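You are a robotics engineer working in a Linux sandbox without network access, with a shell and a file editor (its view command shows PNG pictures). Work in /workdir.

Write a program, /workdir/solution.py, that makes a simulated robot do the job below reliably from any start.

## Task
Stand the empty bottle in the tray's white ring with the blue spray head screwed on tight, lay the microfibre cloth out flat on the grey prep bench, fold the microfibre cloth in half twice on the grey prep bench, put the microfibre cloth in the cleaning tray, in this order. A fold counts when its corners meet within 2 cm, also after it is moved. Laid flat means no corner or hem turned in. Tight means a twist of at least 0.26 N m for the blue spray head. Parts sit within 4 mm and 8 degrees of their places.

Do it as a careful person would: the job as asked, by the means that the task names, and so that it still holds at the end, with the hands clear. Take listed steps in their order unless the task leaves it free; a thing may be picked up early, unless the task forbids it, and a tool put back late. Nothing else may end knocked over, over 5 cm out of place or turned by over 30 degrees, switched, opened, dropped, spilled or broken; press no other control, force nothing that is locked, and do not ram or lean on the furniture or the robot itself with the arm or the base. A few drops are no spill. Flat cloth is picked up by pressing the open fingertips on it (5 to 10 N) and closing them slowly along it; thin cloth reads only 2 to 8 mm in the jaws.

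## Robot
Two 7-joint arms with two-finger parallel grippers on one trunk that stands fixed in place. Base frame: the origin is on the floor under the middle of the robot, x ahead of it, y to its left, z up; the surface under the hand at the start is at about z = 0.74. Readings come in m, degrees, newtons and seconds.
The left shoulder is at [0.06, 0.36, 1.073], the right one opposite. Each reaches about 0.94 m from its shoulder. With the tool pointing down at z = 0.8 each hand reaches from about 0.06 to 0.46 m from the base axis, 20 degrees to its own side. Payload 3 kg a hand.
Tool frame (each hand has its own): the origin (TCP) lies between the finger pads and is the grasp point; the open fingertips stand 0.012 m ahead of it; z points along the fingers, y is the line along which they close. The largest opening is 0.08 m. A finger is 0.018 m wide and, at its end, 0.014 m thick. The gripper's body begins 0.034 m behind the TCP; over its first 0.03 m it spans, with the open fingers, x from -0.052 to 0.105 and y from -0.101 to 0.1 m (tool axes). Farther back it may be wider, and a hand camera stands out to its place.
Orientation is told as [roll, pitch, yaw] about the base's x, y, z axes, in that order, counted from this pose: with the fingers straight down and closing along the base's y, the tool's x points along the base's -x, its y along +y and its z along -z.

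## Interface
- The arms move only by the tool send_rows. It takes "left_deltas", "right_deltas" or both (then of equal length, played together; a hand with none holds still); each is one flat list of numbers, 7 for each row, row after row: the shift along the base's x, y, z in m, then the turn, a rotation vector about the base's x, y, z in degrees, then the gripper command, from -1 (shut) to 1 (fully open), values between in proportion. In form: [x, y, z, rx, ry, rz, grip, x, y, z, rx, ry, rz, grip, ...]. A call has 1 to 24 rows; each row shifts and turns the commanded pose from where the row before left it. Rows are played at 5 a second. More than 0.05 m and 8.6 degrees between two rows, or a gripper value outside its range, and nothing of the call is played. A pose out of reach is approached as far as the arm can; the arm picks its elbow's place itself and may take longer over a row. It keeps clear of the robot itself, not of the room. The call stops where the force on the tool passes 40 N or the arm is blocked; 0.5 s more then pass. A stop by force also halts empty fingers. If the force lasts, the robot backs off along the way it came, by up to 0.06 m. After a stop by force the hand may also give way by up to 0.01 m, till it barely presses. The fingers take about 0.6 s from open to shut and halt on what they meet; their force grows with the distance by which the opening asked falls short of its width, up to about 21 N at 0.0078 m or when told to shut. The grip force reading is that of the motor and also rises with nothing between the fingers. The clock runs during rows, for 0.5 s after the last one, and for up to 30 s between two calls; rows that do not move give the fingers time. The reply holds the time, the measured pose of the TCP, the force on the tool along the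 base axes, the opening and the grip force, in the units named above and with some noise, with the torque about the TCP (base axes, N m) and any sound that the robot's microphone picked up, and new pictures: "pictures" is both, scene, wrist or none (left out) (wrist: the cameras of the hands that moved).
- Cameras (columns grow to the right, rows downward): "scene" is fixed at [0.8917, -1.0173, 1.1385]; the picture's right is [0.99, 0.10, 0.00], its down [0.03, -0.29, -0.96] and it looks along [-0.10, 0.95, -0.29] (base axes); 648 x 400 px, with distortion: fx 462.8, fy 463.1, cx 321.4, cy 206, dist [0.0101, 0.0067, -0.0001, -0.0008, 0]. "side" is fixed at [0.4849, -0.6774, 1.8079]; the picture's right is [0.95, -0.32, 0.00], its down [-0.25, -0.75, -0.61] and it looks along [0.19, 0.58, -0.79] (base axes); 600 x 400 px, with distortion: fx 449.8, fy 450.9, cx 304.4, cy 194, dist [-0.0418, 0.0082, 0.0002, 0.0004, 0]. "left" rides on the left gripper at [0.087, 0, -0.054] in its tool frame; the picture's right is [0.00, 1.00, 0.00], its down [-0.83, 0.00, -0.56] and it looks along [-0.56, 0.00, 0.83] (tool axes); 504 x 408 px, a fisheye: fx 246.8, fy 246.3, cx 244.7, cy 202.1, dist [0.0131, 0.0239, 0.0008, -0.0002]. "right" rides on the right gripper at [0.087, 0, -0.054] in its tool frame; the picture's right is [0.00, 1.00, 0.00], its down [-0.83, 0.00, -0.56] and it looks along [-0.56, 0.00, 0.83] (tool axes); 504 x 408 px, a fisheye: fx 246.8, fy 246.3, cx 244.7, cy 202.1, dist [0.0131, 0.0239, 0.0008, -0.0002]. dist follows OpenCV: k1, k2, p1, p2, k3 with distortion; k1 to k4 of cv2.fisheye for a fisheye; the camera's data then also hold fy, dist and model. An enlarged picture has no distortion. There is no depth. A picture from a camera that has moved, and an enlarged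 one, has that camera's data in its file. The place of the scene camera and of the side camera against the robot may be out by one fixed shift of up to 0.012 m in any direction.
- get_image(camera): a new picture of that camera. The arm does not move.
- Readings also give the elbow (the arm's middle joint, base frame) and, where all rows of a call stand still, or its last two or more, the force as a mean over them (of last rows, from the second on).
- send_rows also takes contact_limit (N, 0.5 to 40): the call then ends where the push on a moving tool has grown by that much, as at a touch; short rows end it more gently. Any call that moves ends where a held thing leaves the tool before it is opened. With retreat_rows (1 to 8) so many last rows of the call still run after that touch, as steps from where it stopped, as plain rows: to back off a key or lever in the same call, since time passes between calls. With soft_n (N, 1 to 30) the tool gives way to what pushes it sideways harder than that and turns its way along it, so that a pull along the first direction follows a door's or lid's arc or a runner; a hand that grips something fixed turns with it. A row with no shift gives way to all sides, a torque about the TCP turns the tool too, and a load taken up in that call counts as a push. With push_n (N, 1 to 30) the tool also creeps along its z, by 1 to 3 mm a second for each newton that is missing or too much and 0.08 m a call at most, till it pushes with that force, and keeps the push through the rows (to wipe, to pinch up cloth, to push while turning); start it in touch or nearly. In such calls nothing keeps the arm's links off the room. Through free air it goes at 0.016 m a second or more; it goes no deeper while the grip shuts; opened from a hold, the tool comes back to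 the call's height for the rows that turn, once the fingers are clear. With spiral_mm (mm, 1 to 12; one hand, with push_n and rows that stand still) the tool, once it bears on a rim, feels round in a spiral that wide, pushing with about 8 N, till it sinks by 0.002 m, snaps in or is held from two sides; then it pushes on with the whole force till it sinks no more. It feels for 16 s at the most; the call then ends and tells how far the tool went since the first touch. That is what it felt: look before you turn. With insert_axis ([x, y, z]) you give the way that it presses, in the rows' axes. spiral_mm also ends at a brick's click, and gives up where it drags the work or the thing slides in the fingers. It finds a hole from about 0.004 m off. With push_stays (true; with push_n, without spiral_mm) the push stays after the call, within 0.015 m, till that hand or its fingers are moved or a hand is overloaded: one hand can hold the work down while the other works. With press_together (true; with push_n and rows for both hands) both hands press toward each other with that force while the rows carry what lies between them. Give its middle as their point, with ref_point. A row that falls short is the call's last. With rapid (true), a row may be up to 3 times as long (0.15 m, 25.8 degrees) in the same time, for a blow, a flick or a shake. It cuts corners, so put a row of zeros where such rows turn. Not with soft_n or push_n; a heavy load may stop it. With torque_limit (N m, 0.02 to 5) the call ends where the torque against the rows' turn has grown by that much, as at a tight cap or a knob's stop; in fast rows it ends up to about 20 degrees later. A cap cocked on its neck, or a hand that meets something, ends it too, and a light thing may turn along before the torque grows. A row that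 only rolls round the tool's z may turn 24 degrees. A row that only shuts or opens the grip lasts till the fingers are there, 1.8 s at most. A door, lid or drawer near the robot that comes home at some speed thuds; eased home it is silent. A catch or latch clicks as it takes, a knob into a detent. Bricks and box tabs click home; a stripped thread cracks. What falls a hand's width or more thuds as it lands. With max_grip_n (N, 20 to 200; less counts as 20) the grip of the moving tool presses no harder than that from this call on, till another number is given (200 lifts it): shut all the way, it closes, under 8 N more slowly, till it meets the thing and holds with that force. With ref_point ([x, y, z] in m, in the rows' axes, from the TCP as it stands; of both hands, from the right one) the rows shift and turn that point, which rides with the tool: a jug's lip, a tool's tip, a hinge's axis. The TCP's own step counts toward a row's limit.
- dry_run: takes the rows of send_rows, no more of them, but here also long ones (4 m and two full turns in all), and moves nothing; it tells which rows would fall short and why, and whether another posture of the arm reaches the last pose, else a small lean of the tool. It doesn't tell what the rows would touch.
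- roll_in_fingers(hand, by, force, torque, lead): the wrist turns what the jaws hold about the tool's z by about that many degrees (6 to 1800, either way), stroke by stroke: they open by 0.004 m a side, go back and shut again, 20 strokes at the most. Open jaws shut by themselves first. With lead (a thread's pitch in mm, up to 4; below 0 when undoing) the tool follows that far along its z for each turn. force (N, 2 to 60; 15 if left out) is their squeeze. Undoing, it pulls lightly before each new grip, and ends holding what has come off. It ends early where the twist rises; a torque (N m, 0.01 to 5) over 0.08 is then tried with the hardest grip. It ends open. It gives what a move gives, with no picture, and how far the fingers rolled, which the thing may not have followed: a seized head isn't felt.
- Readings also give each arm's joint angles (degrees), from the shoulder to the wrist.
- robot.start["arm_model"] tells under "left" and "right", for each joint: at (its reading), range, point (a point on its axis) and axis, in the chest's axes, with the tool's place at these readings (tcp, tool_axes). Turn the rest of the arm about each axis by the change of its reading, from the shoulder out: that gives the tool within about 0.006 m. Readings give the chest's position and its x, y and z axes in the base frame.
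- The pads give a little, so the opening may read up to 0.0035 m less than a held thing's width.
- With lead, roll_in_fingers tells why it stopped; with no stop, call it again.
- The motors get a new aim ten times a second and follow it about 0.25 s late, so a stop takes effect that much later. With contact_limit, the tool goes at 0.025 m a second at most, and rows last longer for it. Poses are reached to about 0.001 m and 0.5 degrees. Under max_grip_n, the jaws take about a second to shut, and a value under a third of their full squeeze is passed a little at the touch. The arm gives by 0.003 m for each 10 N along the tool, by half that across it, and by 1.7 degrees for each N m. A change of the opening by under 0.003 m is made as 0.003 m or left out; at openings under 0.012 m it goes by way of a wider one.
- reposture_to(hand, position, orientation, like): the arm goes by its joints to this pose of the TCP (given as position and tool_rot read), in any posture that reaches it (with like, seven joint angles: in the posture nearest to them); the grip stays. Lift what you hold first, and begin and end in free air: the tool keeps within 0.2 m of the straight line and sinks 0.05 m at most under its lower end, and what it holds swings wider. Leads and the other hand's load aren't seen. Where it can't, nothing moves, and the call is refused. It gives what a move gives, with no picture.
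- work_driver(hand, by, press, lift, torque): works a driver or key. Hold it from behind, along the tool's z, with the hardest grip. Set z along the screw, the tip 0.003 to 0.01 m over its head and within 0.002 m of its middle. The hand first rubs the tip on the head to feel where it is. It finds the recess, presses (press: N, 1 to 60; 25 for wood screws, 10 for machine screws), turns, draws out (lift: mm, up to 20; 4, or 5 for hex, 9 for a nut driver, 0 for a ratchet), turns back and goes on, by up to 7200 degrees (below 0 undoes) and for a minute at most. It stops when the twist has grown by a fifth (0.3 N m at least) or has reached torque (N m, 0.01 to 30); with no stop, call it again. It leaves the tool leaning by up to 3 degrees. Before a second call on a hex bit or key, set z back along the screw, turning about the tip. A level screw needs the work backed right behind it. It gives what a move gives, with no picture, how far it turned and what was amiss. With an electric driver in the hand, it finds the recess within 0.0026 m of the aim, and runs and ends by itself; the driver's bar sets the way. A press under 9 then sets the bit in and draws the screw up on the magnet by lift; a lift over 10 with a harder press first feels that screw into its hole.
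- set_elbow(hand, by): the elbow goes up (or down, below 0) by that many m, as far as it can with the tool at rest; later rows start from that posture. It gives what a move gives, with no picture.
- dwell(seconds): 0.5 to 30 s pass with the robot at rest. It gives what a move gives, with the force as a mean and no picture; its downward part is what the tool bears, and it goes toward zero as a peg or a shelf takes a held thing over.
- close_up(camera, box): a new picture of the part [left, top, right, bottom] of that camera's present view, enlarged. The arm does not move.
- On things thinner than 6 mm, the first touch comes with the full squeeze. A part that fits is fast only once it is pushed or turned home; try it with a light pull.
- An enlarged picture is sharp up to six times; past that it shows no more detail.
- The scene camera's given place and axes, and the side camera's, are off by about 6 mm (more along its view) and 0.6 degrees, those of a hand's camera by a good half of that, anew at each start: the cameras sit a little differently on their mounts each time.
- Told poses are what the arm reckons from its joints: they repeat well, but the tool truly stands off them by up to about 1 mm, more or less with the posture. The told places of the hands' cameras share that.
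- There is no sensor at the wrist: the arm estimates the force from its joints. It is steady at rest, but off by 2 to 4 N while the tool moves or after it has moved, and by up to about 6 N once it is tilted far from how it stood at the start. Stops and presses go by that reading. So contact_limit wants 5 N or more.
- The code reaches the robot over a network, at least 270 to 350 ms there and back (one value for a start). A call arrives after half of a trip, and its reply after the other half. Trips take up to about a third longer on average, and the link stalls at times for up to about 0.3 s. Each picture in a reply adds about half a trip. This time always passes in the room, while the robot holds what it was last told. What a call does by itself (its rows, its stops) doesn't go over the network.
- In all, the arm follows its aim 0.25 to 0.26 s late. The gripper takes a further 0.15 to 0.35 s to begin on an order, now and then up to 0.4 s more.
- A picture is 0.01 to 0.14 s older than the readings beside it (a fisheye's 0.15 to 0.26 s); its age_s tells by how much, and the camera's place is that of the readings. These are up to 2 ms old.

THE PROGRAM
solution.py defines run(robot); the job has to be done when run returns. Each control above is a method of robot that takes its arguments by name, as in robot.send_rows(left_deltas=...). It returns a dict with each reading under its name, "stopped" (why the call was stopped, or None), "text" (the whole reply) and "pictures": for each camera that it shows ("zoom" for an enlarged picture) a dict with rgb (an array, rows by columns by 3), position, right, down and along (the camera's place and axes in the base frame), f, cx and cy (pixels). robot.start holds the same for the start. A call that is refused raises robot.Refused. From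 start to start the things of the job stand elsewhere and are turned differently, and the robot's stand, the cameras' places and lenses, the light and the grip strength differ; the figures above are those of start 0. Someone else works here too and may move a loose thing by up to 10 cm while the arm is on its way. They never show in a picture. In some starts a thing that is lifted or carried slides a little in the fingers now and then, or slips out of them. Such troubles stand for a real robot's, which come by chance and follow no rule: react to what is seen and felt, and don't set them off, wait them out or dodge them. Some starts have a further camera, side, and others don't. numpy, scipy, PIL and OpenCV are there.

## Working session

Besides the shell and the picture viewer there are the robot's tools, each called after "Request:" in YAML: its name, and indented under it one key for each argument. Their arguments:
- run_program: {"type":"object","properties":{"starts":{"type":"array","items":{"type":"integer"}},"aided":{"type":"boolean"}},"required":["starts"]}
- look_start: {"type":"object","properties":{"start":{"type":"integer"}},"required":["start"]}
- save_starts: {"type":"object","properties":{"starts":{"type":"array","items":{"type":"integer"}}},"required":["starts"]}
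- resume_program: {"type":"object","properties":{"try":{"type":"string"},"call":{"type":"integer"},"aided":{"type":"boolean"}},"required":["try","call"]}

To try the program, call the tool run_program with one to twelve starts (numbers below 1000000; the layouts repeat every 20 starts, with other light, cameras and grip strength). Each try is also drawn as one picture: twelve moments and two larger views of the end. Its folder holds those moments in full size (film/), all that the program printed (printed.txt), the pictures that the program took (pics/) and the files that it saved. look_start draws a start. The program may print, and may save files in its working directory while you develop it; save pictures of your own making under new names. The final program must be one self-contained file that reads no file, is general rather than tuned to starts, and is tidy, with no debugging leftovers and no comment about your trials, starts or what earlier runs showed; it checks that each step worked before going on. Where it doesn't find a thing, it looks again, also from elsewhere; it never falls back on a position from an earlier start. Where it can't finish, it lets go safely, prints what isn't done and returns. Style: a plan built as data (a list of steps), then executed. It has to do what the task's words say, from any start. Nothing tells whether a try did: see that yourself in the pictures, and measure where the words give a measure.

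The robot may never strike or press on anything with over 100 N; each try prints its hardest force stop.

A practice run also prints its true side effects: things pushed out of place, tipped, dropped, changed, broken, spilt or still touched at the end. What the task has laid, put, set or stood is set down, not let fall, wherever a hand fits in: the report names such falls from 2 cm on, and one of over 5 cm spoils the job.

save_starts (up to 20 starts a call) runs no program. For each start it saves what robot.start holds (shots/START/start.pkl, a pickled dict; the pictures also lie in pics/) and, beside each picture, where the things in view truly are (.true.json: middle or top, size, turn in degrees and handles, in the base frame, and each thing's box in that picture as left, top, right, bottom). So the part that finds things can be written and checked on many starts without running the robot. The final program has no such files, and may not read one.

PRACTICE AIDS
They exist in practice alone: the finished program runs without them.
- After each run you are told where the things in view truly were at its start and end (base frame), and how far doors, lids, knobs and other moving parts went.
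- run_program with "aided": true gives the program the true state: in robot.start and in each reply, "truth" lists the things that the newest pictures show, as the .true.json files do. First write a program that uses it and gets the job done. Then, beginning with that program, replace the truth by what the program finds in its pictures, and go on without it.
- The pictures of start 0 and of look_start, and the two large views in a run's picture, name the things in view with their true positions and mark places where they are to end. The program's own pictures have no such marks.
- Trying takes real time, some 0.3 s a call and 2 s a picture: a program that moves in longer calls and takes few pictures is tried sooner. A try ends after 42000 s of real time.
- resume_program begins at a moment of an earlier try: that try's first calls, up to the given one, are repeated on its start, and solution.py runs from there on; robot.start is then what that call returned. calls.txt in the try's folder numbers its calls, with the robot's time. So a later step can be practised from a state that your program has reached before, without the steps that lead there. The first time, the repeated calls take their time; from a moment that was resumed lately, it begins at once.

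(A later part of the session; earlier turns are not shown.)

```bash
cd /workdir; for r in runs/05[34]_start*; do echo "$r $(tail -1 $r/calls.txt) $(date -r $r/film.png +%H:%M)"; done; grep -n -A16 "^def draw_into_tray" solution.py; grep -H -B1 -A2 "draw_into_tray L\|draw_into_tray/release" runs/051_start21[478]/log.txt | cut -c1-220 | head -24
```

```text
runs/053_start300 179 366.2 s send_rows 00:00
runs/053_start301 219 466.7 s send_rows 00:00
runs/053_start302 710 1849.0 s send_rows 00:00
runs/053_start303 201 415.7 s send_rows 00:00
runs/053_start304 411 1005.0 s send_rows 00:00
runs/053_start305 336 783.5 s send_rows 00:00
runs/053_start306 244 613.4 s send_rows 00:00
runs/053_start307 247 553.5 s send_rows 00:00
runs/053_start308 545 1403.7 s send_rows 00:00
runs/053_start309 543 1342.6 s send_rows 00:00
runs/053_start310 212 473.9 s send_rows 00:00
runs/053_start311 202 439.8 s send_rows 00:00
runs/054_start312 427 1062.7 s send_rows 00:00
runs/054_start313 231 519.4 s send_rows 00:00
runs/054_start314 204 444.5 s send_rows 00:00
runs/054_start315 203 424.5 s send_rows 00:00
runs/054_start316 204 458.9 s send_rows 00:00
runs/054_start317 222 498.9 s send_rows 00:00
runs/054_start318 198 447.9 s send_rows 00:00
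runs/054_start319 215 461.2 s send_rows 00:00
runs/054_start320 209 459.7 s send_rows 00:00
runs/054_start322 543 1347.5 s send_rows 00:00
runs/054_start324 225 499.1 s send_rows 00:00
runs/054_start326 212 460.9 s send_rows 00:00
1862:def draw_into_tray(job):
1863-    """The left hand draws the folded cloth by its spine over the bench and the rim, and lays it beside the bottle."""
1864-    body, cloth = job.body, job.cloth
1865-    along, across = job.tray.along, leftward(job.tray.along)
1866-    pinch_cloth(job, {'left': Hold(cloth.box[0], cloth.away * cloth.depth / 2, cloth.across)}, SPINE_PINCH)
1867-    start = body.place('left')[:2]
1868-    end = job.tray.middle - along * 0.022 + across * 0.066
1869-    yaw = nearest_turn(bearing(along), body.yaw('left'), 180)
1870-    path = [(start + 0.005 * cloth.across, body.place('left')[2] + 0.008, 0), (end - across * 0.243, 0.775, 0),
1871-            (end - across * 0.198, STOW_HEIGHT, 1), (end - across * 0.045, STOW_HEIGHT, 1),
1872-            (end - across * 0.015, 0.79, 0.3), (end, 0.772, 0)]
1873-    body.move(left=[tilted(leaning('left', at(place, z), yaw), -across, STOW_TILT * share)
1874-                    for place, z, share in path] + [wait(1)], step=0.03)
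1875-    check_cloth_held(job)
1876-    release_cloth(job, ['left'], 0.04)
1877-
1878-
runs/051_start214/log.txt-420 pinch_cloth/close_on_cloth L(407 157 760) y0 w7.8 R(430 -360 1077) y30 w80.0 (487 73 5) (485 77 2) (481 74 18) (492 64 10) 0.24 top40 stops so far: 1, the hardest at 42 N
runs/051_start214/log.txt:425 stow_cloth/draw_into_tray L(401 530 770) y0 w7.2 R(430 -360 1077) y30 w80.0 (479 441 10) (478 442 6) (476 449 24) (484 435 15) 0.24 top49 stops so far: 1, the hardest at 42 N
runs/051_start214/log.txt:428 draw_into_tray/release_cloth L(402 529 879) y0 w40.3 R(430 -360 1077) y30 w80.0 (477 427 10) (476 429 6) (478 436 21) (481 421 14) 0.26 top36 stops so far: 1, the hardest at 42 N
runs/051_start214/log.txt-432 travel_alone/go L(415 368 1060) y-79 w80.0 R(430 -360 1077) y30 w80.0 (477 427 10) (476 429 6) (478 436 21) (481 421 14) 0.26 top36 stops so far: 1, the hardest at 42 N
runs/051_start214/log.txt-432 PIC 074_see_tray left
--
runs/051_start217/log.txt-402 pinch_cloth/close_on_cloth L(388 101 761) y-3 w7.0 R(430 -360 1081) y30 w80.1 (466 7 2) (460 -5 4) (468 -2 16) (457 7 19) 0.24 top43 stops so far: 1, the hardest at 42 N
runs/051_start217/log.txt:407 stow_cloth/draw_into_tray L(405 479 770) y-3 w6.6 R(430 -360 1080) y30 w80.1 (486 390 6) (482 379 9) (488 381 18) (477 389 23) 0.24 top47 stops so far: 1, the hardest at 42 N
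runs/051_start217/log.txt:410 draw_into_tray/release_cloth L(404 479 878) y-3 w39.6 R(430 -360 1080) y30 w80.1 (486 377 6) (481 366 9) (488 368 18) (479 377 22) 0.27 top48 stops so far: 1, the hardest at 42 N
runs/051_start217/log.txt-413 travel_alone/go L(414 316 1059) y-80 w79.6 R(430 -360 1080) y30 w80.1 (486 377 6) (481 366 9) (488 368 18) (479 377 22) 0.27 top48 stops so far: 1, the hardest at 42 N
runs/051_start217/log.txt-413 PIC 072_see_tray left
--
runs/051_start218/log.txt-509 pinch_cloth/close_on_cloth L(386 153 759) y-2 w14.5 R(430 -361 1078) y29 w80.0 (463 72 19) (468 59 17) (467 58 10) (467 66 2) 0.23 top37
runs/051_start218/log.txt:514 stow_cloth/draw_into_tray L(405 530 768) y-2 w13.9 R(430 -361 1078) y29 w80.0 (482 442 23) (484 428 21) (485 428 16) (484 433 6) 0.23 top43
runs/051_start218/log.txt:516 draw_into_tray/release_cloth L(404 531 876) y-3 w40.0 R(430 -361 1078) y29 w80.0 (483 432 23) (484 417 21) (486 416 15) (484 421 6) 0.26 top43
runs/051_start218/log.txt-519 travel_alone/go L(414 367 1058) y-79 w80.0 R(430 -362 1078) y29 w80.0 (483 432 23) (484 417 21) (486 416 15) (484 421 6) 0.26 top43
runs/051_start218/log.txt-519 PIC 080_see_tray left
```

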